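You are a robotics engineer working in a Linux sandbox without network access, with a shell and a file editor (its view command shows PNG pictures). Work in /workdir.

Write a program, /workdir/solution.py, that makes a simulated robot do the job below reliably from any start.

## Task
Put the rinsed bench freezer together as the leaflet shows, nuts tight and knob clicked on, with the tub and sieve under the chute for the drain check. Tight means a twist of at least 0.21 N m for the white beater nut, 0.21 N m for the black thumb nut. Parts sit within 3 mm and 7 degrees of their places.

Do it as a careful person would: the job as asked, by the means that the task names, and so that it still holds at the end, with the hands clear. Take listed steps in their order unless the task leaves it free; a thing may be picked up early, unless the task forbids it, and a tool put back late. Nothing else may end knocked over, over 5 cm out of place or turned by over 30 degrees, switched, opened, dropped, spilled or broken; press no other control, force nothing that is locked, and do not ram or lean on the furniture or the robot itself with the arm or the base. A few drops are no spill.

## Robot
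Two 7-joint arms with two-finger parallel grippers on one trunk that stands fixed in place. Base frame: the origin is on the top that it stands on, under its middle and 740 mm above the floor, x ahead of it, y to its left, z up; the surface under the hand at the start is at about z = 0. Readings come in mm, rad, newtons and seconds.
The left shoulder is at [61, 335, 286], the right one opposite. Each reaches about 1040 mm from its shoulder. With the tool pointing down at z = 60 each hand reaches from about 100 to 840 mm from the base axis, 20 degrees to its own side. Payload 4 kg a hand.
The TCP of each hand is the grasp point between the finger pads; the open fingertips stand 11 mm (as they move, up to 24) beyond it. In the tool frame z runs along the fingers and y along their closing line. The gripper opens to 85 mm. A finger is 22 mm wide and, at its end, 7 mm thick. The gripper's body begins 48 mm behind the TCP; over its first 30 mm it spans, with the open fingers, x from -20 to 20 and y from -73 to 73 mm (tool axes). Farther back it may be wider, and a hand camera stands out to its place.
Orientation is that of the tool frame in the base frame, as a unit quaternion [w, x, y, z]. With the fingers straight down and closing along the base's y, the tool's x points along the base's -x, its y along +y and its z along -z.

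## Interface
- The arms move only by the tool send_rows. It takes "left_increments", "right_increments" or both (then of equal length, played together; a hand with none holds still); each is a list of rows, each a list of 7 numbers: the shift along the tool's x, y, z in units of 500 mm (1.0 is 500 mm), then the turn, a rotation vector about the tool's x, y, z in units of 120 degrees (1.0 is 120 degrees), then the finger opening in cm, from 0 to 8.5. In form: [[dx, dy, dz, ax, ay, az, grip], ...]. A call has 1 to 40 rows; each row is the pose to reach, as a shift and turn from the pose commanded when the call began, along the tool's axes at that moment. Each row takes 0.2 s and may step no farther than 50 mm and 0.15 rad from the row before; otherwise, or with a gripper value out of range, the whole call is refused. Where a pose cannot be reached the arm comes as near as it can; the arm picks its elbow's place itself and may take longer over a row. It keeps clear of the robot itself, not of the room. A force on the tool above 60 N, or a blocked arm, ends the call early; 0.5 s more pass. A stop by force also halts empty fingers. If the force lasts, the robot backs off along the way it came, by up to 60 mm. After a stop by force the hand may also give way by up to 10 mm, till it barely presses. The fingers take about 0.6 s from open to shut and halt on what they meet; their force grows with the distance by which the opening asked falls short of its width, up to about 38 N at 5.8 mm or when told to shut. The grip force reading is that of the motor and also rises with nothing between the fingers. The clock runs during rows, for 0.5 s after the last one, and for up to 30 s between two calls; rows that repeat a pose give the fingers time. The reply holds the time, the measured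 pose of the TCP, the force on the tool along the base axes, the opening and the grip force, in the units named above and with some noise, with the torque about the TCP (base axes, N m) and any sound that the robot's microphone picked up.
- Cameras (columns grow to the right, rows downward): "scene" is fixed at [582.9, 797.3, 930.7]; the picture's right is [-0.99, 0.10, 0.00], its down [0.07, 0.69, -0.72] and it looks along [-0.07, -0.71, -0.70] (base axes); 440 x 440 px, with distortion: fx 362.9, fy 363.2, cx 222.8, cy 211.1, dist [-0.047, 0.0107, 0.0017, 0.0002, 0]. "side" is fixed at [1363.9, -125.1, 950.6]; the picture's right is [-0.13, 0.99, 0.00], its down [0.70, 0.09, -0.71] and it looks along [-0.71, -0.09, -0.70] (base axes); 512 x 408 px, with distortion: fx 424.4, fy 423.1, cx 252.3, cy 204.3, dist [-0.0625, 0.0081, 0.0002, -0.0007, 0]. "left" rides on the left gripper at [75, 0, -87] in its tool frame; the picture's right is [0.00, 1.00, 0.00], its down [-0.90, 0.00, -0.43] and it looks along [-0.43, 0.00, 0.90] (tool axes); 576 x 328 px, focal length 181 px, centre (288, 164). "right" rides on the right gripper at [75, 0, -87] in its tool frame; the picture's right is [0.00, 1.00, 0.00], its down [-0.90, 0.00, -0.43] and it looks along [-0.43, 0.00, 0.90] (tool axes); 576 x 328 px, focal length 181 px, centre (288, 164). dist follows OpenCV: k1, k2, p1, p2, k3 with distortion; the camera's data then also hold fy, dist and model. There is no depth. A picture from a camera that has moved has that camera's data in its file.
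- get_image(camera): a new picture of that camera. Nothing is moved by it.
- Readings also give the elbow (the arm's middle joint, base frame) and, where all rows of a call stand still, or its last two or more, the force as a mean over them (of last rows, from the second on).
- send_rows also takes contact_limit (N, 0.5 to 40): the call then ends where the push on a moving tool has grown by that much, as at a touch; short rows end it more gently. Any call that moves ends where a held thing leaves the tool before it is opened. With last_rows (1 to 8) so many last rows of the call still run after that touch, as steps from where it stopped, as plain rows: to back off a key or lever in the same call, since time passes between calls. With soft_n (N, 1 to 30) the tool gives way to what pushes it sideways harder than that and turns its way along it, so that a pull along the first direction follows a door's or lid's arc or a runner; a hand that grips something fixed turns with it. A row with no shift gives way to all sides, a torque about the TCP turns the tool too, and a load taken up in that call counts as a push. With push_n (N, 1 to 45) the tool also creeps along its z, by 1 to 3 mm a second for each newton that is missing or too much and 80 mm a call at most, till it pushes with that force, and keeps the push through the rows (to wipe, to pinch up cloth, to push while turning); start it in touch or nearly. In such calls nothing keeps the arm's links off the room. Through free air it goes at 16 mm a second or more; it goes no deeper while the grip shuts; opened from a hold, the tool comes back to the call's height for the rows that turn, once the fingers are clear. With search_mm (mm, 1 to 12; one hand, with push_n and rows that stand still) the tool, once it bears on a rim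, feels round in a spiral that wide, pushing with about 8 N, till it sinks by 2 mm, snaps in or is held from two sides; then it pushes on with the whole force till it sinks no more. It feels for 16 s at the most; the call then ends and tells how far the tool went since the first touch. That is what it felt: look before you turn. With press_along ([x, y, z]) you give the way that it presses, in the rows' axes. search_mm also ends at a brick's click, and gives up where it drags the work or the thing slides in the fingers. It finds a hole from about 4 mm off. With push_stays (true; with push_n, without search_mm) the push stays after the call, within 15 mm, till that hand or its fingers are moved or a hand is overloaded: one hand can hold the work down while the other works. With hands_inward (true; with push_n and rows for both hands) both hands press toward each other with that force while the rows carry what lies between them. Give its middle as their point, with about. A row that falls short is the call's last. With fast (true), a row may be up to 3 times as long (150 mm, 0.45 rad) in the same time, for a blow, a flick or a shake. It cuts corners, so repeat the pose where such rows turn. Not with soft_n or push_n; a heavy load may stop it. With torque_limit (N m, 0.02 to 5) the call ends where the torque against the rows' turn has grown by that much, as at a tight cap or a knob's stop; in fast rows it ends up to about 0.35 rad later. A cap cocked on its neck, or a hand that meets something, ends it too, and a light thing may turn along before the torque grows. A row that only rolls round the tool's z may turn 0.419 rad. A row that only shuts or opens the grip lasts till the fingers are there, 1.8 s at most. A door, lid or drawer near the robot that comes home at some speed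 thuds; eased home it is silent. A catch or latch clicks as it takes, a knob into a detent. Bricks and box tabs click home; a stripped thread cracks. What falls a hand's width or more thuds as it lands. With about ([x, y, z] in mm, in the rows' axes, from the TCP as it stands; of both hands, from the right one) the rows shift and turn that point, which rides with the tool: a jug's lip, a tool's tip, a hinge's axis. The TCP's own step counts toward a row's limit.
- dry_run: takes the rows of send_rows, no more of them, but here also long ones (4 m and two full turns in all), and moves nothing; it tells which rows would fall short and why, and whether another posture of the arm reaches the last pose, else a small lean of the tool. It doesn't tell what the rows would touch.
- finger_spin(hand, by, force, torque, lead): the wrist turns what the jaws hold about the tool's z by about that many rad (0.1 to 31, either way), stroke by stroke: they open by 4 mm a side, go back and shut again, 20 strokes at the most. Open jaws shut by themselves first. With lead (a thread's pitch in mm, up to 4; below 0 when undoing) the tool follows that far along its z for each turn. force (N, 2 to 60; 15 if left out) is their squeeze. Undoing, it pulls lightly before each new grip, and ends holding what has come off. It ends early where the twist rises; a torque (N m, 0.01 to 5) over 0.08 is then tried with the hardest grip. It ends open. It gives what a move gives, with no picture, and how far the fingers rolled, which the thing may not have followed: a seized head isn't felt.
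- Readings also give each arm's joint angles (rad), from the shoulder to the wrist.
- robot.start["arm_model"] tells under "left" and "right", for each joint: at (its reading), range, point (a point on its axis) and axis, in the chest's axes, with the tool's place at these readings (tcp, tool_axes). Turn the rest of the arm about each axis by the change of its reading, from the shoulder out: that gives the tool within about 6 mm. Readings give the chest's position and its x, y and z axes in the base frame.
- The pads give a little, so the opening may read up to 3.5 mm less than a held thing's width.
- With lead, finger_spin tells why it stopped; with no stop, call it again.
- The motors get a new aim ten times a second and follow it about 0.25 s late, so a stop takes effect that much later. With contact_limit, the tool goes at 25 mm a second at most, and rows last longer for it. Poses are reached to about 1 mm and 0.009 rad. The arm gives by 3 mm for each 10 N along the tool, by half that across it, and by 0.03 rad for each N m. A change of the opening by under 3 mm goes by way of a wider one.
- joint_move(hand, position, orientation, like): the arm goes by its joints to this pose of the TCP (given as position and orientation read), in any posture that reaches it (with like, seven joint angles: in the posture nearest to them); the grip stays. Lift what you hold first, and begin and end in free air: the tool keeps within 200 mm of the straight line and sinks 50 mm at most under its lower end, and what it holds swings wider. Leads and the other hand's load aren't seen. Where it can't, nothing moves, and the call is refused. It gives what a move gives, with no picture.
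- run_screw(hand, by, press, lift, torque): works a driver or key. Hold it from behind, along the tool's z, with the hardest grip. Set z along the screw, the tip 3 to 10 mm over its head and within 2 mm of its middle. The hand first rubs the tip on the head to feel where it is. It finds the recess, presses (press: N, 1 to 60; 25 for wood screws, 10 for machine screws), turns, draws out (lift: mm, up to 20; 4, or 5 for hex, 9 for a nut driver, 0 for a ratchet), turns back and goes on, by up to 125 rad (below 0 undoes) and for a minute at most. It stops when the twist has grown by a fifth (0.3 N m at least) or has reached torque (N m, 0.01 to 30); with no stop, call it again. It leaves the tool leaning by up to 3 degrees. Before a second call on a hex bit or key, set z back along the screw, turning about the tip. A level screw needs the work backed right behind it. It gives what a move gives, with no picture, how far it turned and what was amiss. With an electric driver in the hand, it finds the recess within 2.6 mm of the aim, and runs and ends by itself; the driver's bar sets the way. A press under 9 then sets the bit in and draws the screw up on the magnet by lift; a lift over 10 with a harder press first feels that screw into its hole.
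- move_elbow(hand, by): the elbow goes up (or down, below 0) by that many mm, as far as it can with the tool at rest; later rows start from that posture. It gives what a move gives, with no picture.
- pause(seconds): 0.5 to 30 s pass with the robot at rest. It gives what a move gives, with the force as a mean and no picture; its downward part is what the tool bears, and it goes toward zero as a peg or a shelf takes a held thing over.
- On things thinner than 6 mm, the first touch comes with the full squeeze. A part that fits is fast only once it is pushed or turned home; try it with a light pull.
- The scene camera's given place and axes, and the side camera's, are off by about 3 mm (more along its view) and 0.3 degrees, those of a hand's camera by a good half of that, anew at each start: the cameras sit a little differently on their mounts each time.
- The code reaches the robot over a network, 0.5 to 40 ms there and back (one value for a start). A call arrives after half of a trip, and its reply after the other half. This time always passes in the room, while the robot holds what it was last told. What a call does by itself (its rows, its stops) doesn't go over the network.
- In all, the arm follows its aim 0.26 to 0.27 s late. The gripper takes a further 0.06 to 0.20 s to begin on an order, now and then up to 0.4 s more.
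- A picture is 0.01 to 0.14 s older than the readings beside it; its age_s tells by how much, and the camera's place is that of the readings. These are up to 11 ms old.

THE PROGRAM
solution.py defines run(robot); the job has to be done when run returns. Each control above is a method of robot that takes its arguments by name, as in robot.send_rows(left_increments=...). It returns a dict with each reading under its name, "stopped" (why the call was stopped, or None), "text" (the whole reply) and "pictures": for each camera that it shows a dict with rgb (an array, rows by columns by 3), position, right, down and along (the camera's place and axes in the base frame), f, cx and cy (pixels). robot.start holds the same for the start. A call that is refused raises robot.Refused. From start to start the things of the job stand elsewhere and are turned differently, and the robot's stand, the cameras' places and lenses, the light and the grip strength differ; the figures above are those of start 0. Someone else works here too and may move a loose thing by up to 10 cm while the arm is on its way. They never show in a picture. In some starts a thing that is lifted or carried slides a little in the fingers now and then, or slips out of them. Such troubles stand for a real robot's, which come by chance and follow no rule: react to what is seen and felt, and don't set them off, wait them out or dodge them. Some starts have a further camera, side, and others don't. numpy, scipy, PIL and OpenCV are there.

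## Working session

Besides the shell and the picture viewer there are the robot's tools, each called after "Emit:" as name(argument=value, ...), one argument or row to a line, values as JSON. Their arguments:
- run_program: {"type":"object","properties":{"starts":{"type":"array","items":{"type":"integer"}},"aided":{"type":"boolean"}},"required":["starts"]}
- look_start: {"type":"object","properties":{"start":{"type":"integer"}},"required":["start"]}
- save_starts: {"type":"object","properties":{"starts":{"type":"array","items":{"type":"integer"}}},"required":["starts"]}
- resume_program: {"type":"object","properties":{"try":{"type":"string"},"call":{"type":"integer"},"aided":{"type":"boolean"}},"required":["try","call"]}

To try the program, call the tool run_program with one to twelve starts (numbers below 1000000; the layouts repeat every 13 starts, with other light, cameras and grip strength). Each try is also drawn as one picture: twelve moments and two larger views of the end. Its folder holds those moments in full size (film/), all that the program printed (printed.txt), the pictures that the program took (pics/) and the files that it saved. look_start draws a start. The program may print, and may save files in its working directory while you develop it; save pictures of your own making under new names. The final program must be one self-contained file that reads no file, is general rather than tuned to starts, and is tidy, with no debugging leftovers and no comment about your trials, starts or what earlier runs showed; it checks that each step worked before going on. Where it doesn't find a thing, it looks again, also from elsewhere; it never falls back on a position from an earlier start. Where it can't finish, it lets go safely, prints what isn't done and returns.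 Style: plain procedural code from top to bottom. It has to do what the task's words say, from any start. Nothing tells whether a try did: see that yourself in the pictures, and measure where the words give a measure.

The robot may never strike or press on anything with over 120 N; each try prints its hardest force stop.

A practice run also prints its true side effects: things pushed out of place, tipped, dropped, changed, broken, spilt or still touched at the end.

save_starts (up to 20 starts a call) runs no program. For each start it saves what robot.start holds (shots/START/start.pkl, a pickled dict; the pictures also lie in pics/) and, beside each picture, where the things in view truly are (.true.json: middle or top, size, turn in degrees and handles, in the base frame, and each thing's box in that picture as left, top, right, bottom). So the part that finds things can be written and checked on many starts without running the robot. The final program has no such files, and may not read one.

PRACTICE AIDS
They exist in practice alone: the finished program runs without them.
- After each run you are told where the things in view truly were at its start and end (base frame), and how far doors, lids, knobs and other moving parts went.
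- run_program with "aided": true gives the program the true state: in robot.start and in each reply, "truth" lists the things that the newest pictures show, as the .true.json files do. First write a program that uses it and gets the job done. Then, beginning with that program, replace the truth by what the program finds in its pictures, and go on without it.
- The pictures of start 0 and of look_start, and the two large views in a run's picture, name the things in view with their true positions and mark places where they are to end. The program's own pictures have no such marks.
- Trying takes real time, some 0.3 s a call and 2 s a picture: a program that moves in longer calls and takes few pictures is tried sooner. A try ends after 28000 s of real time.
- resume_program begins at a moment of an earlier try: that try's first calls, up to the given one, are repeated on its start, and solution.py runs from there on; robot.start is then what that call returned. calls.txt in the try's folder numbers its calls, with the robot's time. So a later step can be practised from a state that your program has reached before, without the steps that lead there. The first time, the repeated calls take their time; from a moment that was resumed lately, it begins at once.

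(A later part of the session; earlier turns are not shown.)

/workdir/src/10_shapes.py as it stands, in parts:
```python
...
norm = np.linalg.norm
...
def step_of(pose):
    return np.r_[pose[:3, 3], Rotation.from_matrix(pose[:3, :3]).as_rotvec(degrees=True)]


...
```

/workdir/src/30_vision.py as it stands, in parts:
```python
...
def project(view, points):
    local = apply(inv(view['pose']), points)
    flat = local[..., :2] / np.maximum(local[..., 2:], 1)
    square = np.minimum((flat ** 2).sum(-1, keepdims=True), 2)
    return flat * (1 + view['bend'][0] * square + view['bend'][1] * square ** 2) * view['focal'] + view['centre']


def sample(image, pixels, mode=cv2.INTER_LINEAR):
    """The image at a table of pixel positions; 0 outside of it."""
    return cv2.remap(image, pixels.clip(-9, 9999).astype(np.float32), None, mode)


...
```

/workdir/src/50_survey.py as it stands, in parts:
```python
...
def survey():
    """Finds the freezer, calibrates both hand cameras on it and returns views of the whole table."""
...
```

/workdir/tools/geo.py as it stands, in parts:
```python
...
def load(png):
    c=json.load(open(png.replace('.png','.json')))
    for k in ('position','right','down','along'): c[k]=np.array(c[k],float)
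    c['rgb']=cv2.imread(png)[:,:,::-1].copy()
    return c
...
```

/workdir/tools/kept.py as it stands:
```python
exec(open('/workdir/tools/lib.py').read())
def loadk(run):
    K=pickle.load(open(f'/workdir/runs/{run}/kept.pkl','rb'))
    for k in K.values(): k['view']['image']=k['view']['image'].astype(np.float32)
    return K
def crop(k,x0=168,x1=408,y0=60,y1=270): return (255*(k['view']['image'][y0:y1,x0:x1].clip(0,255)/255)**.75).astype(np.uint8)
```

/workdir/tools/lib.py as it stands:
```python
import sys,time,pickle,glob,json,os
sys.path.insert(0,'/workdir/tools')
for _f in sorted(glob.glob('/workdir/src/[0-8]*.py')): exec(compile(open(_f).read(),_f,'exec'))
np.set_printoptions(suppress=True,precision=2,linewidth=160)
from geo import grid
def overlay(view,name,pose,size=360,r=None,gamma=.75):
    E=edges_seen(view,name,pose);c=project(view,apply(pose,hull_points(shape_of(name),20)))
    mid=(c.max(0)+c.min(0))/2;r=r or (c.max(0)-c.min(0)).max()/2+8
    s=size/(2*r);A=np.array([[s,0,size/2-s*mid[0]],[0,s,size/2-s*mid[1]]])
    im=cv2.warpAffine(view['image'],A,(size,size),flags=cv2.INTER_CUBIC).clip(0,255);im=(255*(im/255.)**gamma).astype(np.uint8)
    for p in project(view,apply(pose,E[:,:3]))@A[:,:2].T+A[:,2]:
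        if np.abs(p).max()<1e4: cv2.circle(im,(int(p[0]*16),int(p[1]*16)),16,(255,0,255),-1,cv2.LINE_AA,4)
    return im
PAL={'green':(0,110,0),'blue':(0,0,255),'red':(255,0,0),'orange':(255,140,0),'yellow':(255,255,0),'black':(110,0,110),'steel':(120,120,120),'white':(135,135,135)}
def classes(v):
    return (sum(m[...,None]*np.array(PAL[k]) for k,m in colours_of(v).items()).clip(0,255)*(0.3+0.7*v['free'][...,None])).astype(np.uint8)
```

```bash
cd /workdir; cat src/30_vision.py src/35_find.py src/40_plan.py src/50_survey.py
```

```text
# ---------------------------------------------------------------- pictures

mounts = {}  # hand: the step from its camera's given place to its true one
TRIALS = np.random.default_rng(0).uniform(-1, 1, (4000, 9))


def view_of(camera, picture):
    """A picture with its camera's pose and lens."""
    pose = at(*picture['position'])
    axes = np.array([picture['right'], picture['down'], picture['along']]).T
    pose[:3, :3] = Rotation.from_matrix(axes).as_matrix()
    return {'camera': camera, 'pose': pose, 'image': cv2.GaussianBlur(np.float32(picture['rgb']), (0, 0), 0.5),
            'focal': np.array([picture['f'], picture.get('fy', picture['f'])]),
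            'centre': np.array([picture['cx'], picture['cy']]) - 0.5,
            'bend': picture.get('dist', [0, 0])[:2], 'free': np.ones(picture['rgb'].shape[:2], np.uint8)}


def hand_view(hand, picture):
    """The same for a hand's camera, with its mount corrected and the fingers masked out."""
    view = view_of(hand, picture)
    view['pose'] = view['pose'] @ moved(mounts[hand])
    for prism in hand_shape(width(hand))[:10]:
        corners = project(view, apply(tool(hand), hull_points([prism], 100)))
        cv2.fillConvexPoly(view['free'], cv2.convexHull(corners.clip(-3000, 3000).round().astype(np.int32)), 0)
    view['free'] = cv2.erode(view['free'], np.ones((5, 5), np.uint8), borderValue=0)
    return view


def look(hand):
    call('pause', seconds=0.5)
    return hand_view(hand, call('get_image', camera=hand)['pictures'][hand])


def project(view, points):
    local = apply(inv(view['pose']), points)
    flat = local[..., :2] / np.maximum(local[..., 2:], 1)
    square = np.minimum((flat ** 2).sum(-1, keepdims=True), 2)
    return flat * (1 + view['bend'][0] * square + view['bend'][1] * square ** 2) * view['focal'] + view['centre']


def sample(image, pixels, mode=cv2.INTER_LINEAR):
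    """The image at a table of pixel positions; 0 outside of it."""
    return cv2.remap(image, pixels.clip(-9, 9999).astype(np.float32), None, mode)


def hidden(eye, points, things):
    """Which points the given things hide from the eye."""
    way = eye - points
    way /= norm(way, axis=1, keepdims=True)
    rays = points[:, None] + way[:, None] * (1.5 * 1.13 ** np.arange(44))[:, None]
    blocked = np.zeros(rays.shape[:2], bool)
    for name, pose in things.items():
        shape, local = shape_of(name), apply(inv(pose), rays)
        near = (norm(local[..., :2], axis=2) < radius_of(shape)) & (local[..., 2] < shape[:, 7].max())
        blocked[near] |= distance(shape, local[near]) < -0.1
    return blocked.any(1)


def edges_seen(view, name, pose):
    """Rows of point and direction, in the thing's frame, on those of its edges that a view shows."""
    shape = shape_of(name)
    eye = apply(inv(pose), view['pose'][:3, 3])
    rows = []
    for index, prism in enumerate(shape):
        x, y, half_x, half_y, radius, wall, foot, top, edges = prism
        spacing = np.clip((half_x + half_y + radius) / 12, 1.5, 8)
        found = [outline(prism, inset, top, spacing, spacing) for inset in (0, wall) if edges and inset < SOLID]
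        if edges == ALL:
            found.append(outline(prism, 0, foot, spacing, spacing))
            across = np.array([y - eye[1], eye[0] - x]) * radius / max(1, np.hypot(y - eye[1], eye[0] - x))
            posts = [across, -across] if radius else [(i * half_x, j * half_y) for i in (1, -1) for j in (1, -1)]
            if top - foot > 11:
                found += [segment((x + i, y + j, foot), (x + i, y + j, top), 3, 3) for i, j in posts]
        for part in found:
            rows.append(part[distance(np.delete(shape, index, 0), part[:, :3]) > 0.3] if len(shape) > 1 else part)
    rows = np.vstack(rows)
    points = apply(pose, rows[:, :3])
    free = sample(view['free'], project(view, points)[None], cv2.INTER_NEAREST)[0] > 0
    return rows[free & ~hidden(view['pose'][:3, 3], points, {**places, name: pose})]


def contrast_across(view, pose, edges, reach):
    """For each edge point its normal in the picture and the colour step at quarter pixels along it."""
    pixels = project(view, apply(pose, edges[:, :3]))
    along = project(view, apply(pose, edges[:, :3] + 0.1 * edges[:, 3:])) - pixels
    along /= norm(along, axis=1, keepdims=True) + 1e-9
    normals = along[:, ::-1] * [-1, 1]
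    lines = pixels[:, None] + normals[:, None] * (np.arange(-4 * reach - 2, 4 * reach + 3) / 4)[:, None]
    colours = sum(sample(view['image'], lines + k * along[:, None], cv2.INTER_CUBIC) for k in (-0.8, 0, 0.8)) / 3
    return normals, norm(colours[:, 4:] - colours[:, :-4], axis=2) / np.sqrt(colours[:, 2:-2].mean(2).clip(20) / 128)


def match_edges(name, scene, spread):
    """Fits a thing's edges to pictures.

    scene(values) gives the views and the thing's pose; spread says how far each value may be from 0.
    Returns the values and the share of the edges that were found where they should be.
    """
    spread = np.array(spread, float)
    values = np.zeros(len(spread))
    for stage in range(5):
        views, pose = scene(values)
        if stage in (0, 2):
            edges = [edges_seen(view, name, pose) for view in views]
            used = [k for k in range(len(views)) if len(edges[k]) > 5]
            if not used:
                return values, 0.0

        def pixels(trial):
            cameras, place = scene(trial)
            return np.vstack([project(cameras[k], apply(place, edges[k][:, :3])) for k in used])

        reach = (16, 5, 3, 2, 2)[stage]
        normals, contrast = map(np.vstack, zip(*(contrast_across(views[k], pose, edges[k], reach) for k in used)))
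        now = pixels(values)
        slopes = np.array([((pixels(values + 0.01 * unit) - now) * normals).sum(1) / 0.01
                           for unit in np.eye(len(values))]).T
        each = np.arange(len(slopes))
        if stage < 2:
            trials = TRIALS[:, :len(values)] * spread * (1, 0.25)[stage] * (np.arange(len(TRIALS)) > 0)[:, None]
            gain = cv2.GaussianBlur(np.sqrt(contrast.clip(0, 60)), (0, 1), (3, 1.5)[stage])
            some = each[::len(each) // 400 + 1]
            index = (4 * (trials @ slopes[some].T + reach)).round().astype(int).clip(0, 8 * reach)
            doubt = 1 - 0.02 * (((values + trials) / spread) ** 2).sum(1)
            values = values + trials[(gain[some, index].mean(1) * doubt).argmax()]
            continue
        offsets = np.arange(1, 8 * reach) / 4 - reach
        peaks = (contrast[:, 1:-1] >= contrast[:, 2:]) & (contrast[:, 1:-1] > contrast[:, :-2])
        best = (peaks * np.sqrt(contrast[:, 1:-1]) * np.exp(-2 * (offsets / reach) ** 2)).argmax(1)
        left, peak, right = (contrast[each, best + k] for k in range(3))
        shifts = offsets[best] + np.clip((left - right) / np.minimum(left - 2 * peak + right, -1e-6), -2, 2) / 8
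        strength = np.clip((peak - 5) / 15, 0, 1) * peaks[each, best]
        prior, change = 1 / spread ** 2, np.zeros(len(values))
        for scale in (1.0, 0.7, 0.5, 0.4, 0.3, 0.3):
            weights = strength / (1 + ((shifts - slopes @ change) / scale) ** 2)
            change = np.linalg.solve(slopes.T @ (slopes * weights[:, None]) + np.diag(prior),
                                     slopes.T @ (weights * shifts) - prior * values)
        values = values + change
    return values, float((strength * np.exp(-((shifts - slopes @ change) / 0.8) ** 2)).mean())


def refine(name, views, pose, spread, frame=None):
    """The pose near the given one that fits the views, and how well; spread goes by the frame's axes."""
    frame = pose if frame is None else frame

    def scene(values):
        return views, frame @ moved(values) @ inv(frame) @ pose

    values, quality = match_edges(name, scene, np.maximum(spread, 0.01))
    return scene(values)[1], quality


def calibrate(views, pose):
    """The freezer's pose and the step that corrects the camera's mount, from views of its top."""
    def scene(values):
        return ([{**view, 'pose': view['pose'] @ moved(values[3:])} for view in views],
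                pose @ at(values[0], values[1], 0, values[2]))

    values, quality = match_edges('freezer', scene, [4, 4, 1.5, 3, 3, 3, 0.3, 0.3, 0.3])
    return scene(values)[1], values[3:], quality


# ---------------------------------------------------------------- finding things
# A pattern lists patches that have a colour (weight above 0) or lack it, each at its prism's top.

PATTERNS = {
    'freezer': [
        ('blue', 1.5, [box(-136, -96, -92, 92, 0, 168)]),
        ('blue', -1, [box(-88, 90, -106, 106, 0, 168), box(-160, -72, -115, 115, 0, 168, wall=16)]),
        ('green', -2, [box(-145, 90, -106, 106, 0, 168)]),
        ('green', 0.5, [box(-175, 120, -135, 135, 0, 168, wall=20)])],
}
tints = {}  # camera: the table's colour in its pictures


def colours_of(view):
    """For each pixel, how far it is of each colour; the green table sets the white balance."""
    if 'colours' not in view:
        image = view['image']
        red, green, blue = image.transpose(2, 0, 1)
        table = (green > 1.15 * red) & (green > 1.08 * blue) & (green > 50) & (view['free'] > 0)
        if table.mean() > 0.04 or view['camera'] not in tints:
            tints[view['camera']] = np.median(image[table], 0) if table.any() else np.array([108, 150, 122])
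        red, green, blue = (image / tints[view['camera']] * [0.72, 1, 0.81]).astype(np.float32).transpose(2, 0, 1)

        def over(value, low, high):
            return np.clip((value - low) / (high - low), 0, 1)

        brightest = np.maximum(np.maximum(red, green), blue)
        warm = over((red - blue) / (red + 0.1), 0.25, 0.5)
        hue = (green - blue) / np.maximum(red - blue, 0.05)
        greenness = over((green - red) / (green + 0.1), 0.08, 0.17) * over((green - blue) / (green + 0.1), 0, 0.09)
        bluish = over((blue - red) / (blue + 0.1), 0.25, 0.45) * over(blue / (green + 0.01), 1.05, 1.25)
        grey = (1 - greenness) * (1 - warm) * (1 - bluish)
        view['colours'] = {
            'green': greenness, 'blue': bluish, 'red': warm * over(hue, 0.16, 0.08),
            'orange': warm * over(hue, 0.08, 0.16) * over(hue, 0.6, 0.45), 'yellow': warm * over(hue, 0.45, 0.6),
            'black': grey * over(brightest, 0.7, 0.5), 'steel': grey * over(brightest, 0.45, 0.7),
            'white': grey * over(np.minimum(red, blue), 0.8, 1.1)}
    return view['colours']


def plan_view(views, colour, z, corner, cells, size):
    """How far each cell of a level grid at the height z has a colour in the views that show it."""
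    rows, columns = np.mgrid[:cells, :cells]
    points = np.dstack([corner[0] + size * columns, corner[1] + size * rows, z + 0 * rows])
    total, count = np.zeros((2, cells, cells), np.float32)
    for view in views:
        eye, pixels = view['pose'][:3, 3], project(view, points)
        free = sample(view['free'], pixels, cv2.INTER_NEAREST)
        if 'freezer' in places and z < 160:
            body = apply(places['freezer'], hull_points(SHAPES['freezer'][:1], 300))
            shadow = eye + (body - eye) * (eye[2] - z) / np.maximum(eye[2] - np.maximum(body[:, 2:], z), 20)
            shadow = np.vstack([shadow, body])[:, :2]
            cv2.fillConvexPoly(free, cv2.convexHull(((shadow - corner) / size).round().astype(np.int32)), 0)
        weight = free * ((eye[2] - z) / norm(points - eye, axis=2)) ** 4
        total += weight * sample(colours_of(view)[colour], pixels)
        count += weight
    return total / (count + 0.005)


def candidates(name, views, centre, span, count):
    """The poses within span of the centre where a thing's pattern fits best, with their scores."""
    pattern = [(colour, weight, np.array(prisms, float)) for colour, weight, prisms in PATTERNS[kind_of(name)]]
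    radius = max(radius_of(prisms) for _, _, prisms in pattern)
    size = np.clip(radius / 30, 2, 6)
    corner, cells = np.asarray(centre[:2]) - span - radius, int(2 * (span + radius) / size)
    plans = {key: plan_view(views, *key, corner, cells, size)
             for key in {(colour, prisms[0, 7]) for colour, _, prisms in pattern}}
    half = int(radius / size) + 1
    rows, columns = np.mgrid[-half:half + 1, -half:half + 1] * size
    stencil = np.dstack([columns, rows, 0 * rows])
    yaws = np.arange(0, PERIODS.get(kind_of(name), 1), np.degrees(1.6 * size / radius))
    best, turned = np.full((cells, cells), -9.0), np.zeros((cells, cells))
    for yaw in yaws if kind_of(name) in PERIODS else [0]:
        score = 0
        for colour, weight, prisms in pattern:
            mask = np.clip(0.5 - side_distance(prisms, apply(at(yaw=-yaw), stencil)).min(2) / size, 0, 1)
            score = score + cv2.filter2D(plans[colour, prisms[0, 7]], -1, weight * mask / mask.sum(),
                                         borderType=cv2.BORDER_CONSTANT)
        turned[score > best] = yaw
        best = np.maximum(best, score)
    found = []
    for _ in range(count):
        row, column = np.unravel_index(best.argmax(), best.shape)
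        found.append((at(corner[0] + size * column, corner[1] + size * row, 0, turned[row, column]), best.max()))
        cv2.circle(best, (int(column), int(row)), int(max(16, radius / 4) / size), -9, -1)
    return found


# ---------------------------------------------------------------- grips and where the parts go

ANY = range(0, 360, 30)
# kind: width between the pads, greatest lean of the hand, and the grips, each as x, y, height of
# the fingertips, height of the middle of the gripped band, directions of the camera's side
GRIPS = {
    'gasket': (9, 0, [(72.9, 0, 4, 7, (90, 270))]),
    'seal': (25.2, 0, [(0, 0, 3, 7.5, (0,))]),
    'beater': (26.8, 20, [(0, 0, 32, 42, (0, 180))]),
    'scraper': (12, 30, [(-4, 0, 48, 57, (0, 180))]),
    'white nut': (27.4, 0, [(0, 0, 4, 11, (0,))]),
    'lid': (43, 20, [(0, 36.6, 8.5, 16, ANY)]),
    'black nut': (27.2, 0, [(0, 0, 4, 11, (0,))]),
    'hopper': (58.4, 30, [(0, 0, 32, 45, (0,))]),
    'guard': (11, 10, [(0, 0, 9, 16, (0,))]),
    'cover': (16, 20, [(0, 0, 10.5, 18, (0,))]),
    'gate': (12, 20, [(0, 0, 77, 82, (0, 180))]),
    'knob': (25.6, 20, [(0, 0, 5, 13, (0,))]),
    'pan': (3, 20, [(50.7, 0, 10.5, 15, (90, 270)), (0, 60.6, 10.5, 15, (0, 180))]),
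    'tub': (4.4, 20, [(42.5, 0, 36, 45, (90, 270))]),
    'sieve': (13.4, 30, [(66, 0, 22, 31.5, (0, 180))]),
    'chute': (46, 40, [(0, -4, 10, 19, (90, 270))]),
}
TUB_TAPER = 9.0
# kind: the turn after which a thing that is not round looks the same
PERIODS = {'freezer': 360, 'leaflet': 360, 'rack': 360, 'scraper': 360, 'lid': 360, 'sieve': 360,
           'chute': 360, 'beater': 180, 'gate': 180, 'pan': 180}


def grips_of(name):
    """Each way to hold a thing: what it costs, and the tool's pose in the thing's frame."""
    across, most, spots = GRIPS[kind_of(name)]
    found = []
    for x, y, low, middle, yaws in spots:
        for lean in range(-most, most + 1, 10):
            beyond = (middle - low - 11 * abs(np.sin(np.radians(lean)))) / np.cos(np.radians(lean))
            leaned = DOWN @ moved([0, 0, 0, 0, lean, 0]) @ at(z=beyond - tip_of(across))
            wall = moved([x, y, middle, 0, TUB_TAPER * (name == 'tub'), 0])
            found += [(abs(lean) / 10, wall @ at(yaw=yaw) @ leaned) for yaw in yaws]
    return sorted(found, key=lambda grip: grip[0])


def likenesses(name, pose):
    """The poses in which a thing lies just the same."""
    return [pose @ at(yaw=yaw) for yaw in range(0, 360, PERIODS.get(kind_of(name), 15))]


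def clearance(points, things):
    least = 99.0
    for name, pose in things.items():
        shape, local = shape_of(name), apply(inv(pose), points)
        local = local[(norm(local[:, :2], axis=1) < radius_of(shape) + 15) & (local[:, 2] < shape[:, 7].max() + 15)]
        if len(local):
            least = min(least, distance(shape, local).min())
    return least


def best_stance(hand, name, poses, grip, rise, gaps, bound):
    """The cheapest way for the hand to come down by rise to a grip on the thing in one of the poses.

    Returns the cost, the thing's pose and the opening of the fingers; the pose is None if none will do.
    """
    others = {other: pose for other, pose in places.items() if other != name}
    options = []
    for pose in poses:
        stretch = max(strain(hand, pose @ grip), strain(hand, raised(pose @ grip, rise)))
        roll = roll_of(hand, pose @ grip)
        if stretch <= 0 and abs(roll) <= ROLL:
            options.append(((roll / 120) ** 2 + max(0, stretch + 15) / 20, pose))
    best = bound, None, None
    for cost, pose in sorted(options, key=lambda option: option[0]):
        for spare in gaps:
            opening = min(OPEN, GRIPS[kind_of(name)][0] + spare)
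            base = cost + (gaps[0] - spare) / 12
            if base >= best[0]:
                break
            points = apply(pose @ grip, hull_points(hand_shape(opening), 7))
            path = np.vstack([points + [0, 0, lift] for lift in np.linspace(0, rise, 4)])
            room = clearance(path, others)
            total = base + max(0, 10 - room) ** 2 / 15
            if room > 0.5 and total < best[0] and clearance(path, {name: pose}) > 0.5:
                best = total, pose, opening
    return best


def plan_transfer(name, source, goals, rise, hands=HANDS):
    """The hand, grip, pose at the source, opening and pose at the goal that bring a thing over best."""
    best, plan = 99.0, None
    for lean, grip in grips_of(name):
        for hand in hands:
            cost = lean + 0.3 * (hand == 'left')
            ends = [pose for goal in goals[hand] for pose in likenesses(name, goal)]
            extra, start, opening = best_stance(hand, name, likenesses(name, source), grip, 35, (22, 10), best - cost)
            if start is not None:
                more, end, _ = best_stance(hand, name, ends, grip, rise, (8, 5), best - cost - extra)
                if end is not None:
                    best, plan = cost + extra + more, (hand, grip, start, opening, end)
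    return plan


# ---------------------------------------------------------------- the first look round

freezer = {}  # hand: the freezer's pose as that hand measures it
LOOKOUTS = [(-20, -430), (170, -450), (200, -210), (-20, -210), (260, 0),
            (170, 450), (-60, 450), (-60, 220), (-230, 130), (190, 210)]  # camera places, freezer's frame


def overhead(hand, point, height=330.0):
    """A pose that holds the camera as nearly over a point as the arm allows."""
    head = heading(hand, point)
    radius = np.clip(norm(point[:2] - shoulder(hand)[:2]) - 60, 260, 640)
    return within_reach(hand, at(*shoulder(hand)[:2], height, head) @ at(radius) @ DOWN)


def hand_for(point):
    """The arm that is best placed to work over a point."""
    return min(HANDS, key=lambda hand: abs(norm(point[:2] - shoulder(hand)[:2]) - 400))


def find_freezer(views):
    fits = [refine('freezer', views, pose, [20, 20, 0, 0, 0, 6]) + (score,)
            for pose, score in candidates('freezer', views, (400, 0), 550, 3)]
    pose, quality, score = max(fits, key=lambda fit: fit[1] + fit[2] / 3)
    return pose if quality > 0.4 and score > 0.9 else None


def survey():
    """Finds the freezer, calibrates both hand cameras on it and returns views of the whole table."""
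    for hand in HANDS:
        aims[hand], openings[hand], mounts[hand] = tool(hand), OPEN, np.zeros(6)
    places['stand'] = at()
    views = [hand_view(camera, picture) if camera in HANDS else view_of(camera, picture)
             for camera, picture in job['pictures'].items()]
    for hand, side in zip(HANDS, (-1, 1)):
        straighten(hand, at(*shoulder(hand)[:2] + [380, side * 150], 360, side * 20) @ DOWN)
        views.append(look(hand))
    pose = find_freezer(views)
    for hand, x, y in (('right', 400, -200), ('left', 400, 100), ('right', 500, -550), ('left', 500, 500)):
        if pose is None:
            travel(hand, overhead(hand, np.array([x, y]), 400))
            views += [look(hand), view_of('scene', call('get_image', camera='scene')['pictures']['scene'])]
            pose = find_freezer(views)
    if pose is None:
        raise Trouble('the freezer is not to be seen')
    places['freezer'] = pose
    table = []
    for hand in HANDS:
        views = []
        for point in apply(pose, np.c_[LOOKOUTS, np.zeros(len(LOOKOUTS))]):
            if hand_for(point) == hand:
                travel(hand, overhead(hand, point))
                views.append(look(hand))
        close = []
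        for roll in (-100, 0, 100):
            yaw = heading(hand, pose[:3, 3]) + roll
            travel(hand, within_reach(hand, at(*pose[:2, 3], 250, yaw) @ at(-45) @ DOWN))
            close.append(look(hand))
        freezer[hand] = refine('freezer', close, pose, [12, 12, 0, 0, 0, 3])[0]
        for _ in range(2):
            freezer[hand], step, quality = calibrate(close + views, freezer[hand])
            mounts[hand] = step_of(moved(mounts[hand]) @ moved(step))
            for view in close + views:
                view['pose'] = view['pose'] @ moved(step)
        log(hand, step_of(freezer[hand]), mounts[hand], quality)
        if quality < 0.3:
            raise Trouble(f"the {hand} hand's camera does not show the freezer as it should be")
        places['freezer'] = freezer['right']
        table += views
        job.setdefault('close', []).extend(close)
    return table
```

```bash
cd /workdir; cat ex7.py ex7c.py; cat > /tmp/v.py <<'E'
exec(open('/workdir/tools/kept.py').read())
K=loadk('013_start7')
ims=[cv2.resize(crop(K[k],128,448,30,300),None,fx=1.5,fy=1.5,interpolation=cv2.INTER_CUBIC) for k in ['chute look','chute shut','chute lifted','chute hover','chute stuck','chute open']]
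from PIL import Image
Image.fromarray(np.vstack([np.hstack(ims[:3]),np.hstack(ims[3:])])).save('/workdir/view/m.png')
E
python3 /tmp/v.py; grep -n chute runs/013_start7/printed.txt | cut -c1-330
```

```text
GOALS = {  # pose in freezer frame, z of the part's foot where it can first touch
 'gasket': (at(z=173.5), 176.3), 'seal': (at(z=122), 176), 'beater': (at(z=94, yaw=90), 176),
 'scraper 1': (at(0, 49.5, 94, 90), 176), 'scraper 2': (at(0, -49.5, 94, -90), 176), 'white nut': (at(z=146), 176),
 'lid': (at(z=178, yaw=90), 200), 'black nut 1': (at(19.7, 91, 184), 200), 'black nut 2': (at(19.7, -91, 184), 200),
 'hopper': (at(-36.6, 0, 182), 202), 'guard': (at(-36.6, 0, 212), 242), 'cover': (at(-36.6, 0, 238), 242),
 'gate': (at(113, 0, 92, 90), 168), 'knob': (at(113, 0, 180), 194), 'pan': (at(191, 0, 5.5), 14), 'tub': (at(191, 0, 8.5), 26),
 'sieve': (at(191, 0, 33, 90), 62), 'chute': (at(147.5, 0, 61, 90), 82)}
def state(hand, name):
    P = inv(freezer[hand]) @ tool(hand) @ held[hand][1]
    return step_of(inv(GOALS[name][0]) @ P)[:2], round(P[2, 3], 1), round(tilt_of(P), 1), 'F', job[hand + '_wrist_force'], job[hand + '_torque'], 'w', width(hand)
def pick(name, hands=HANDS):
    goal, entry = GOALS[name]; t = time.time()
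    plan = plan_transfer(name, places[name], {h: [freezer[h] @ goal] for h in HANDS}, entry + 8 - goal[2, 3], hands)
    if plan is None: log(name, 'NO PLAN'); return None
    hand, grip, start, opening, end = plan
    log(name, hand, 'lean', tilt_of(grip @ DOWN), 'rolls', roll_of(hand, start @ grip), roll_of(hand, end @ grip), opening, 'cpu', time.time() - t)
    openings[hand] = opening
    over = shape_of(name)[:, 7].max() - apply(grip, [0, 0, tip_of(opening)])[2] + 8
    travel(hand, within_reach(hand, raised(start @ grip, over + 35)))
    v = keep(name + ' look', hand)
    new, q = refine(name, [v], start, [6, 6, 0, 0, 0, 5 * (kind_of(name) in PERIODS)])
    log('  seen', step_of(inv(start) @ new), q); KEPT[name + ' look']['fit'] = new
    move(hand, raised(new @ grip, over)); aims[hand] = tool(hand)
    e = move(hand, new @ grip, contact_limit=6)
    log('  down', e, step_of(inv(new @ grip) @ tool(hand)))
    set_fingers(hand, 0)
    g = inv(tool(hand)) @ new; g[1, 3] = inv(grip)[1, 3]
    held[hand] = name, g; del places[name]
    log('  shut', width(hand), job[hand + '_grasp_force'], job[hand + '_wrist_force'])
    keep(name + ' shut', hand)
    e = move(hand, raised(aims[hand], 30), step=12)
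    v = keep(name + ' lifted', hand); inhand(hand, v); log('  lifted', e, width(hand), job[hand + '_wrist_force'], job[hand + '_torque'])
    return hand, end
def inhand(hand, v):
    name, g = held[hand]
    new, q = refine(name, [v], tool(hand) @ g, [4, 0.5, 4, 1, 5, 1], tool(hand) @ at(z=15))
    log('  in hand', step_of(inv(tool(hand) @ at(z=15)) @ new @ inv(g) @ at(z=15)), q)
def hover(hand, end, z):
    name, g = held[hand]
    P = raised(end, z - end[2, 3]) @ inv(g)
    travel(hand, raised(P, 6)); v = keep(name + ' hover', hand); inhand(hand, v)
    aims[hand] = tool(hand); move(hand, P); log('  hover', *state(hand, name))
def lower(hand, end, z, limit=5):
    name, g = held[hand]; aims[hand] = tool(hand)
    e = move(hand, raised(end, z - end[2, 3]) @ inv(g), contact_limit=limit); log('  lower', z, e and e[32:60], *state(hand, name), extra(job).count("sound") and extra(job)); return e
def search(hand, mm=3, push=8):
    name, g = held[hand]
    r = call('send_rows', **increments(hand, [aims[hand]] * 2), push_n=push, search_mm=mm, press_along=[*map(float, -aims[hand][2, :3])]); aims[hand] = tool(hand)
    log('  search', extra(r), *state(hand, name))
def release(hand, spare=6, rise=60):
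    name, g = held[hand]; keep(name + ' set', hand); held.pop(hand); places[name] = tool(hand) @ g
    set_fingers(hand, GRIPS[kind_of(name)][0] + spare); keep(name + ' open', hand)
    e = move(hand, raised(aims[hand], 15), contact_limit=8); move(hand, within_reach(hand, raised(aims[hand], rise - 15)))
    v = keep(name + ' done', hand)
    new, q = refine(name, [v], places[name], [2, 2, 4, 1, 1, 2 * (kind_of(name) in PERIODS)])
    log('  done', e, step_of(inv(freezer[hand]) @ new), q, [(t['centre'], t['tilt'], t['foot_top_z']) for t in job.get('truth', []) if NAMES.get(t['name']) == kind_of(name)])
def spin(hand, lead=1.5):
    name, g = held[hand]
    r = call('finger_spin', hand=hand, by=31, force=25, torque=0.3, lead=lead); aims[hand] = tool(hand); openings[hand] = width(hand)
    log('  spin', extra(r), *state(hand, name)); return r
def tr(hand, name):
    r = call('get_image', camera=hand)
    return [(t['centre'], t['yaw'], t['tilt'], t['foot_top_z']) for t in r.get('truth', []) if NAMES.get(t['name']) == kind_of(name)]
def zof(hand): return (tool(hand) @ held[hand][1])[2, 3]
def run(robot):
    job.update(robot.start, robot=robot)
    T = true_places(robot.start['truth'])
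    survey(); places.update(T); places['leaflet'] = at(235, -650, 0, 0); places['knob'] = at(538, 203)
    hand, end = pick('gasket'); hover(hand, end, 181); lower(hand, end, 166); release(hand, 8)
    hand, end = pick('lid'); hover(hand, end, 204); lower(hand, end, 170)
    if zof(hand) > 183: search(hand); lower(hand, end, 170)
    release(hand, 10); save_state('lid')
    for name, top, low, expect, spare in (('hopper', 206, 170, 190, 10), ('guard', 250, 190, 222, 5), ('cover', 252, 225, 245, 10), ('gate', 175, 70, 120, 5), ('knob', 204, 165, 200, 10),
                                     ('pan', 22, 0, 8, 8), ('tub', 32, 0, 11, 10), ('sieve', 68, 20, 45, 10), ('chute', 88, 45, 70, 10)):
        got = pick(name)
        if got is None: continue
        hand, end = got; hover(hand, end, top); log('  truth', tr(hand, name)); lower(hand, end, low); log('  truth', tr(hand, name))
        if zof(hand) > expect: keep(name + ' stuck', hand); search(hand); lower(hand, end, low)
        if name == 'knob':
            r = call('send_rows', **increments(hand, [aims[hand]] * 8), push_n=20); aims[hand] = tool(hand); log('  push', extra(r), *state(hand, name))
        release(hand, spare); save_state(name)
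        if name == 'gate': GOALS['knob'] = (at(113, 0, places['gate'][2, 3] + 88), places['gate'][2, 3] + 100)
    travel(hand, within_reach(hand, freezer[hand] @ at(260, 0, 200, 0) @ DOWN)); keep('final', hand)
129:[353] chute right lean 30.0 rolls -17.69 -7.45 68 cpu 0.39
143:[390] STATE 357 chute
```

View /workdir/view/m.png

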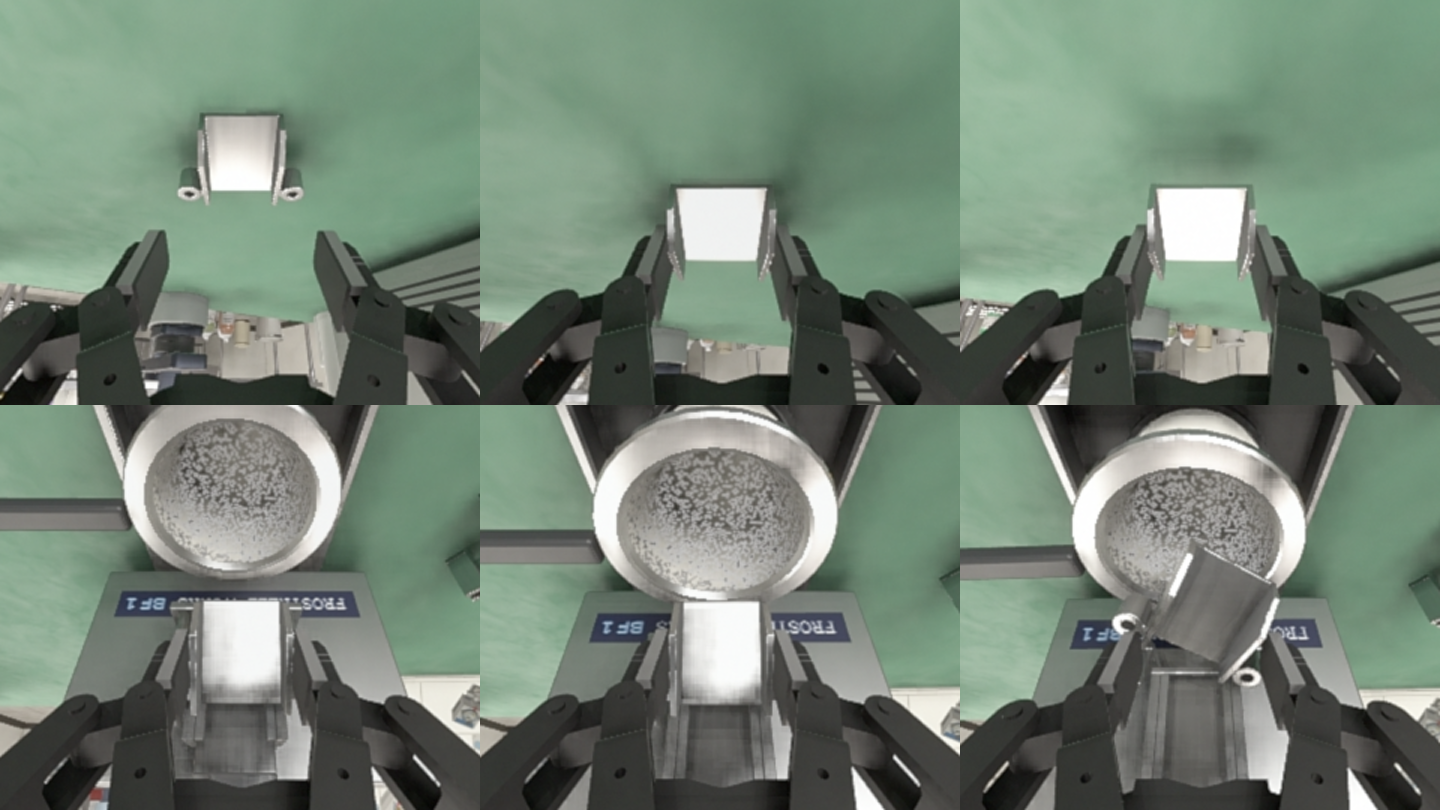

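```bash
cd /workdir; sed -n 126,145p runs/013_start7/printed.txt | cut -c1-400; cat > /tmp/v.py <<'E'
exec(open('/workdir/tools/kept.py').read())
K=loadk('013_start7')
from PIL import Image
k=K['chute look']
a=overlay(k['view'],'chute',k['fit'],size=700)
b=cv2.resize(crop(K['chute hover'],218,358,130,270),(700,700),interpolation=cv2.INTER_CUBIC)
c=cv2.resize(crop(K['final'],168,408,40,280),(700,700),interpolation=cv2.INTER_CUBIC)
d=cv2.resize(crop(K['sieve done'],168,408,40,280),(700,700),interpolation=cv2.INTER_CUBIC)
Image.fromarray(np.vstack([np.hstack([a,b]),np.hstack([c,d])])).save('/workdir/view/m.png')
print(step_of(k['fit']), step_of(k['tool']))
E
python3 /tmp/v.py; grep -h -A14 '"outlet chute"' shots/7/pics/*scene.true.json | tr -d ' \n' | cut -c1-600; ls runs/013_start7 runs/013_start7/film
```

```text
[347]   truth [([546.0, -215.0, 53.0], 90.0, 0, [35.0, 71.0])]
[353]   done None [190.86   1.5   35.83  -0.11   0.26  89.43] 0.66 [([547.0, -214.0, 53.0], 0, [35.0, 71.0])]
[353] STATE 326 sieve
[353] chute right lean 30.0 rolls -17.69 -7.45 68 cpu 0.39
[357]   seen [ 0.11 -0.25  0.   -0.   -0.   -0.16] 0.79
[359]   down None [-1.19  0.01 -0.86  0.1   0.1   0.1 ]
[361]   shut 46.0 20.7 [-0.6, -0.9, 0.2]
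[364]   in hand [ 0.26  0.16 -0.09 -0.14  0.01 -0.37] 0.82
[364]   lifted None 46.0 [0.7, -0.4, -1.4] [0.0, -0.04, -0.04]
[369]   in hand [ 1.64 -0.01 -1.38  0.    0.01 -0.08] 0.44
[369]   hover [-1.56 -3.34] 91.1 0.4 F [14.7, -1.2, 2.9] [-0.05, 0.06, 0.21] w 46.0
[369]   truth [([503.0, -252.0, 110.0], 90.0, 50, [82.0, 138.0])]
[371]   lower 45 he force on the tool changed [-0.59 -3.01] 75.3 0.5 F [0.1, 0.5, 1.0] [-0.01, 0.02, 0.0] w 46.0 0
[371]   truth [([503.0, -251.0, 94.0], 90.0, 51, [66.0, 122.0])]
[382]   search right joints allow a turn about the tool's z of: [3.491, -3.84] / the right tool went since the first touch: [7.8, -2.2, -0.8] [ -3.06 -10.88] 74.3 0.7 F [-0.5, 0.0, 6.3] [-0.12, 0.1, -0.02] w 46.0
[383]   lower 45 he force on the tool changed [ -3.35 -11.18] 74.5 0.7 F [0.3, 0.8, 3.2] [-0.08, 0.03, -0.02] w 46.0 0
[390]   done None [161.55  -1.04  72.88  -0.87   0.03  90.25] 0.39 [([524.0, -257.0, 80.0], 9, [59.0, 101.0])]
[390] STATE 357 chute
[371.16 101.22   0.     0.    -0.   120.84] [381.7  108.3   84.7  160.12  44.81 -43.43]
{"time_s":0.0,"things":[{"name":"shaftseal","centre":[611.0,-371.0,6.0],"size":[25.0,25.0,12.0],"yaw":7.0,"tilt":0,"foot_top_z":[0.0,12.0],"box":[250,264,258,272]},{"name":"lidgasket","centre":[313.0,-439.0,5.0],"size":[154.0,154.0,10.0],"yaw":115.0,"tilt":0,"foot_top_z":[0.0,10.0],"box":[153,208,197,248]},{"name":"smallbeater","centre":[490.0,-466.0,26.0],"size":[100.0,108.0,52.0],"yaw":151.0,"tilt":0,"foot_top_z":[0.0,52.0],"box":[190,245,223,278]},{"name":"scraper","centre":[589.0,-625.0,41.0],"size":[25.0,12.0,66.0],"yaw":83.0,"tilt":0,"foot_top_z":[8.0,75.0],"box":[186,307,196,319]},{"nam
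runs/013_start7:
calls.txt
film
film.png
kept.pkl
pics
printed.txt
solution.py
state_109.pkl
state_136.pkl
state_163.pkl
state_190.pkl
state_217.pkl
state_245.pkl
state_272.pkl
state_299.pkl
state_326.pkl
state_357.pkl

runs/013_start7/film:
00_0s.png
01_28s.png
02_48s.png
03_76s.png
04_99s.png
05_125s.png
06_148s.png
07_186s.png
08_220s.png
09_276s.png
10_325s.png
11_393s.png
```

View /workdir/view/m.png

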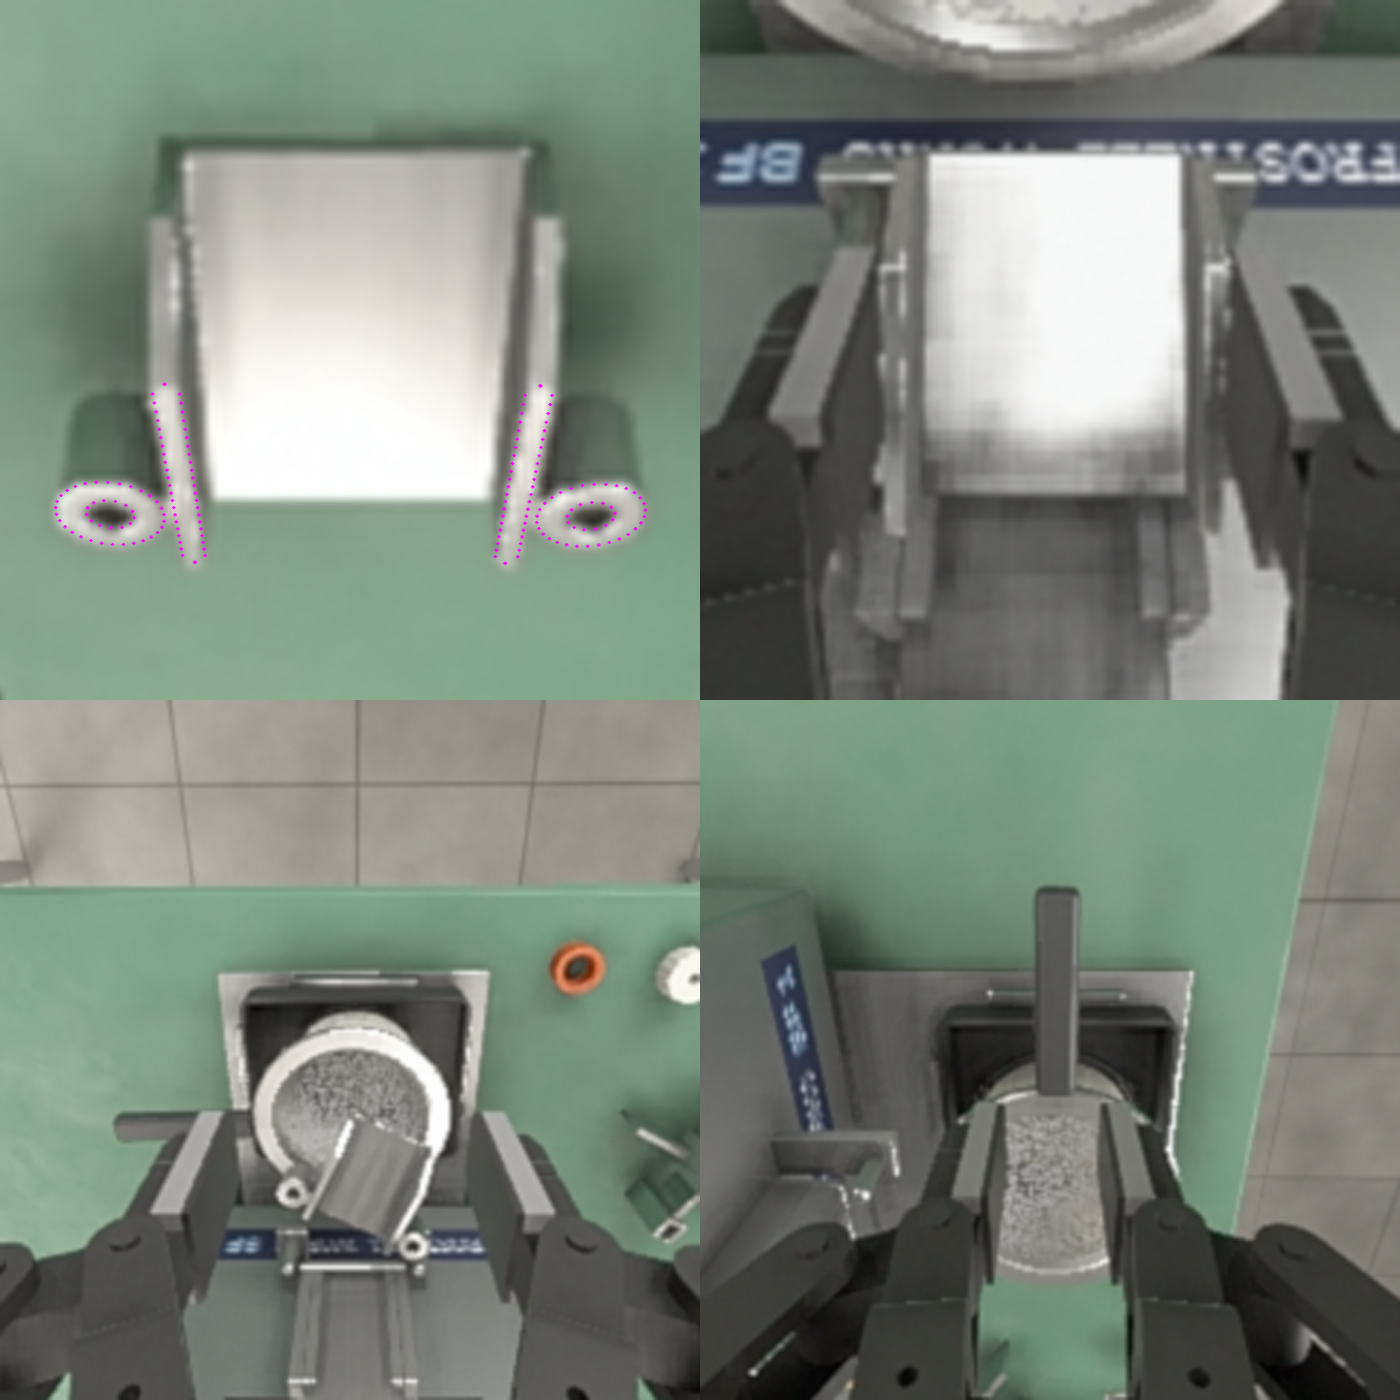

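```bash
cd /workdir; cat >> tools/lib.py <<'E'
def loads(n, run='009'):
    S=pickle.load(open(f'/workdir/runs/{run}_start{n}/survey.pkl','rb'))
    for v in S['table']+S['close']: v['image']=v['image'].astype(np.float32); v.pop('colours',None)
    return S
def mosaic(views,z,corner,shape,size):
    rows, columns = np.mgrid[:shape[0], :shape[1]]
    points = np.dstack([corner[0] + size * rows, corner[1] + size * columns, z + 0 * rows])
    best=np.zeros(shape); out=np.zeros(shape+(3,),np.float32)
    for v in views:
        eye=v['pose'][:3,3]; px=project(v,points); w=sample(v['free'],px,cv2.INTER_NEAREST)*(eye[2]-z)/norm(points-eye,axis=2)
        out[w>best]=sample(v['image'],px,cv2.INTER_CUBIC)[w>best]; best=np.maximum(best,w)
    return (255*(out.clip(0,255)/255)**.8).astype(np.uint8)
E
cat > /tmp/v.py <<'E'
exec(open('/workdir/tools/lib.py').read())
from PIL import Image
S=pickle.load(open('/workdir/runs/009_start0/survey.pkl','rb')); print(S.keys())
ims=[]
for n in (3,5):
    S=loads(n); ims.append(mosaic(S['table'],15,(-50,-850),(620,1150),1.2))
Image.fromarray(np.vstack(ims)).save('/workdir/view/m.png')
E
python3 /tmp/v.py
```

```text
dict_keys(['table', 'close', 'freezer', 'mounts', 'truth'])
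```

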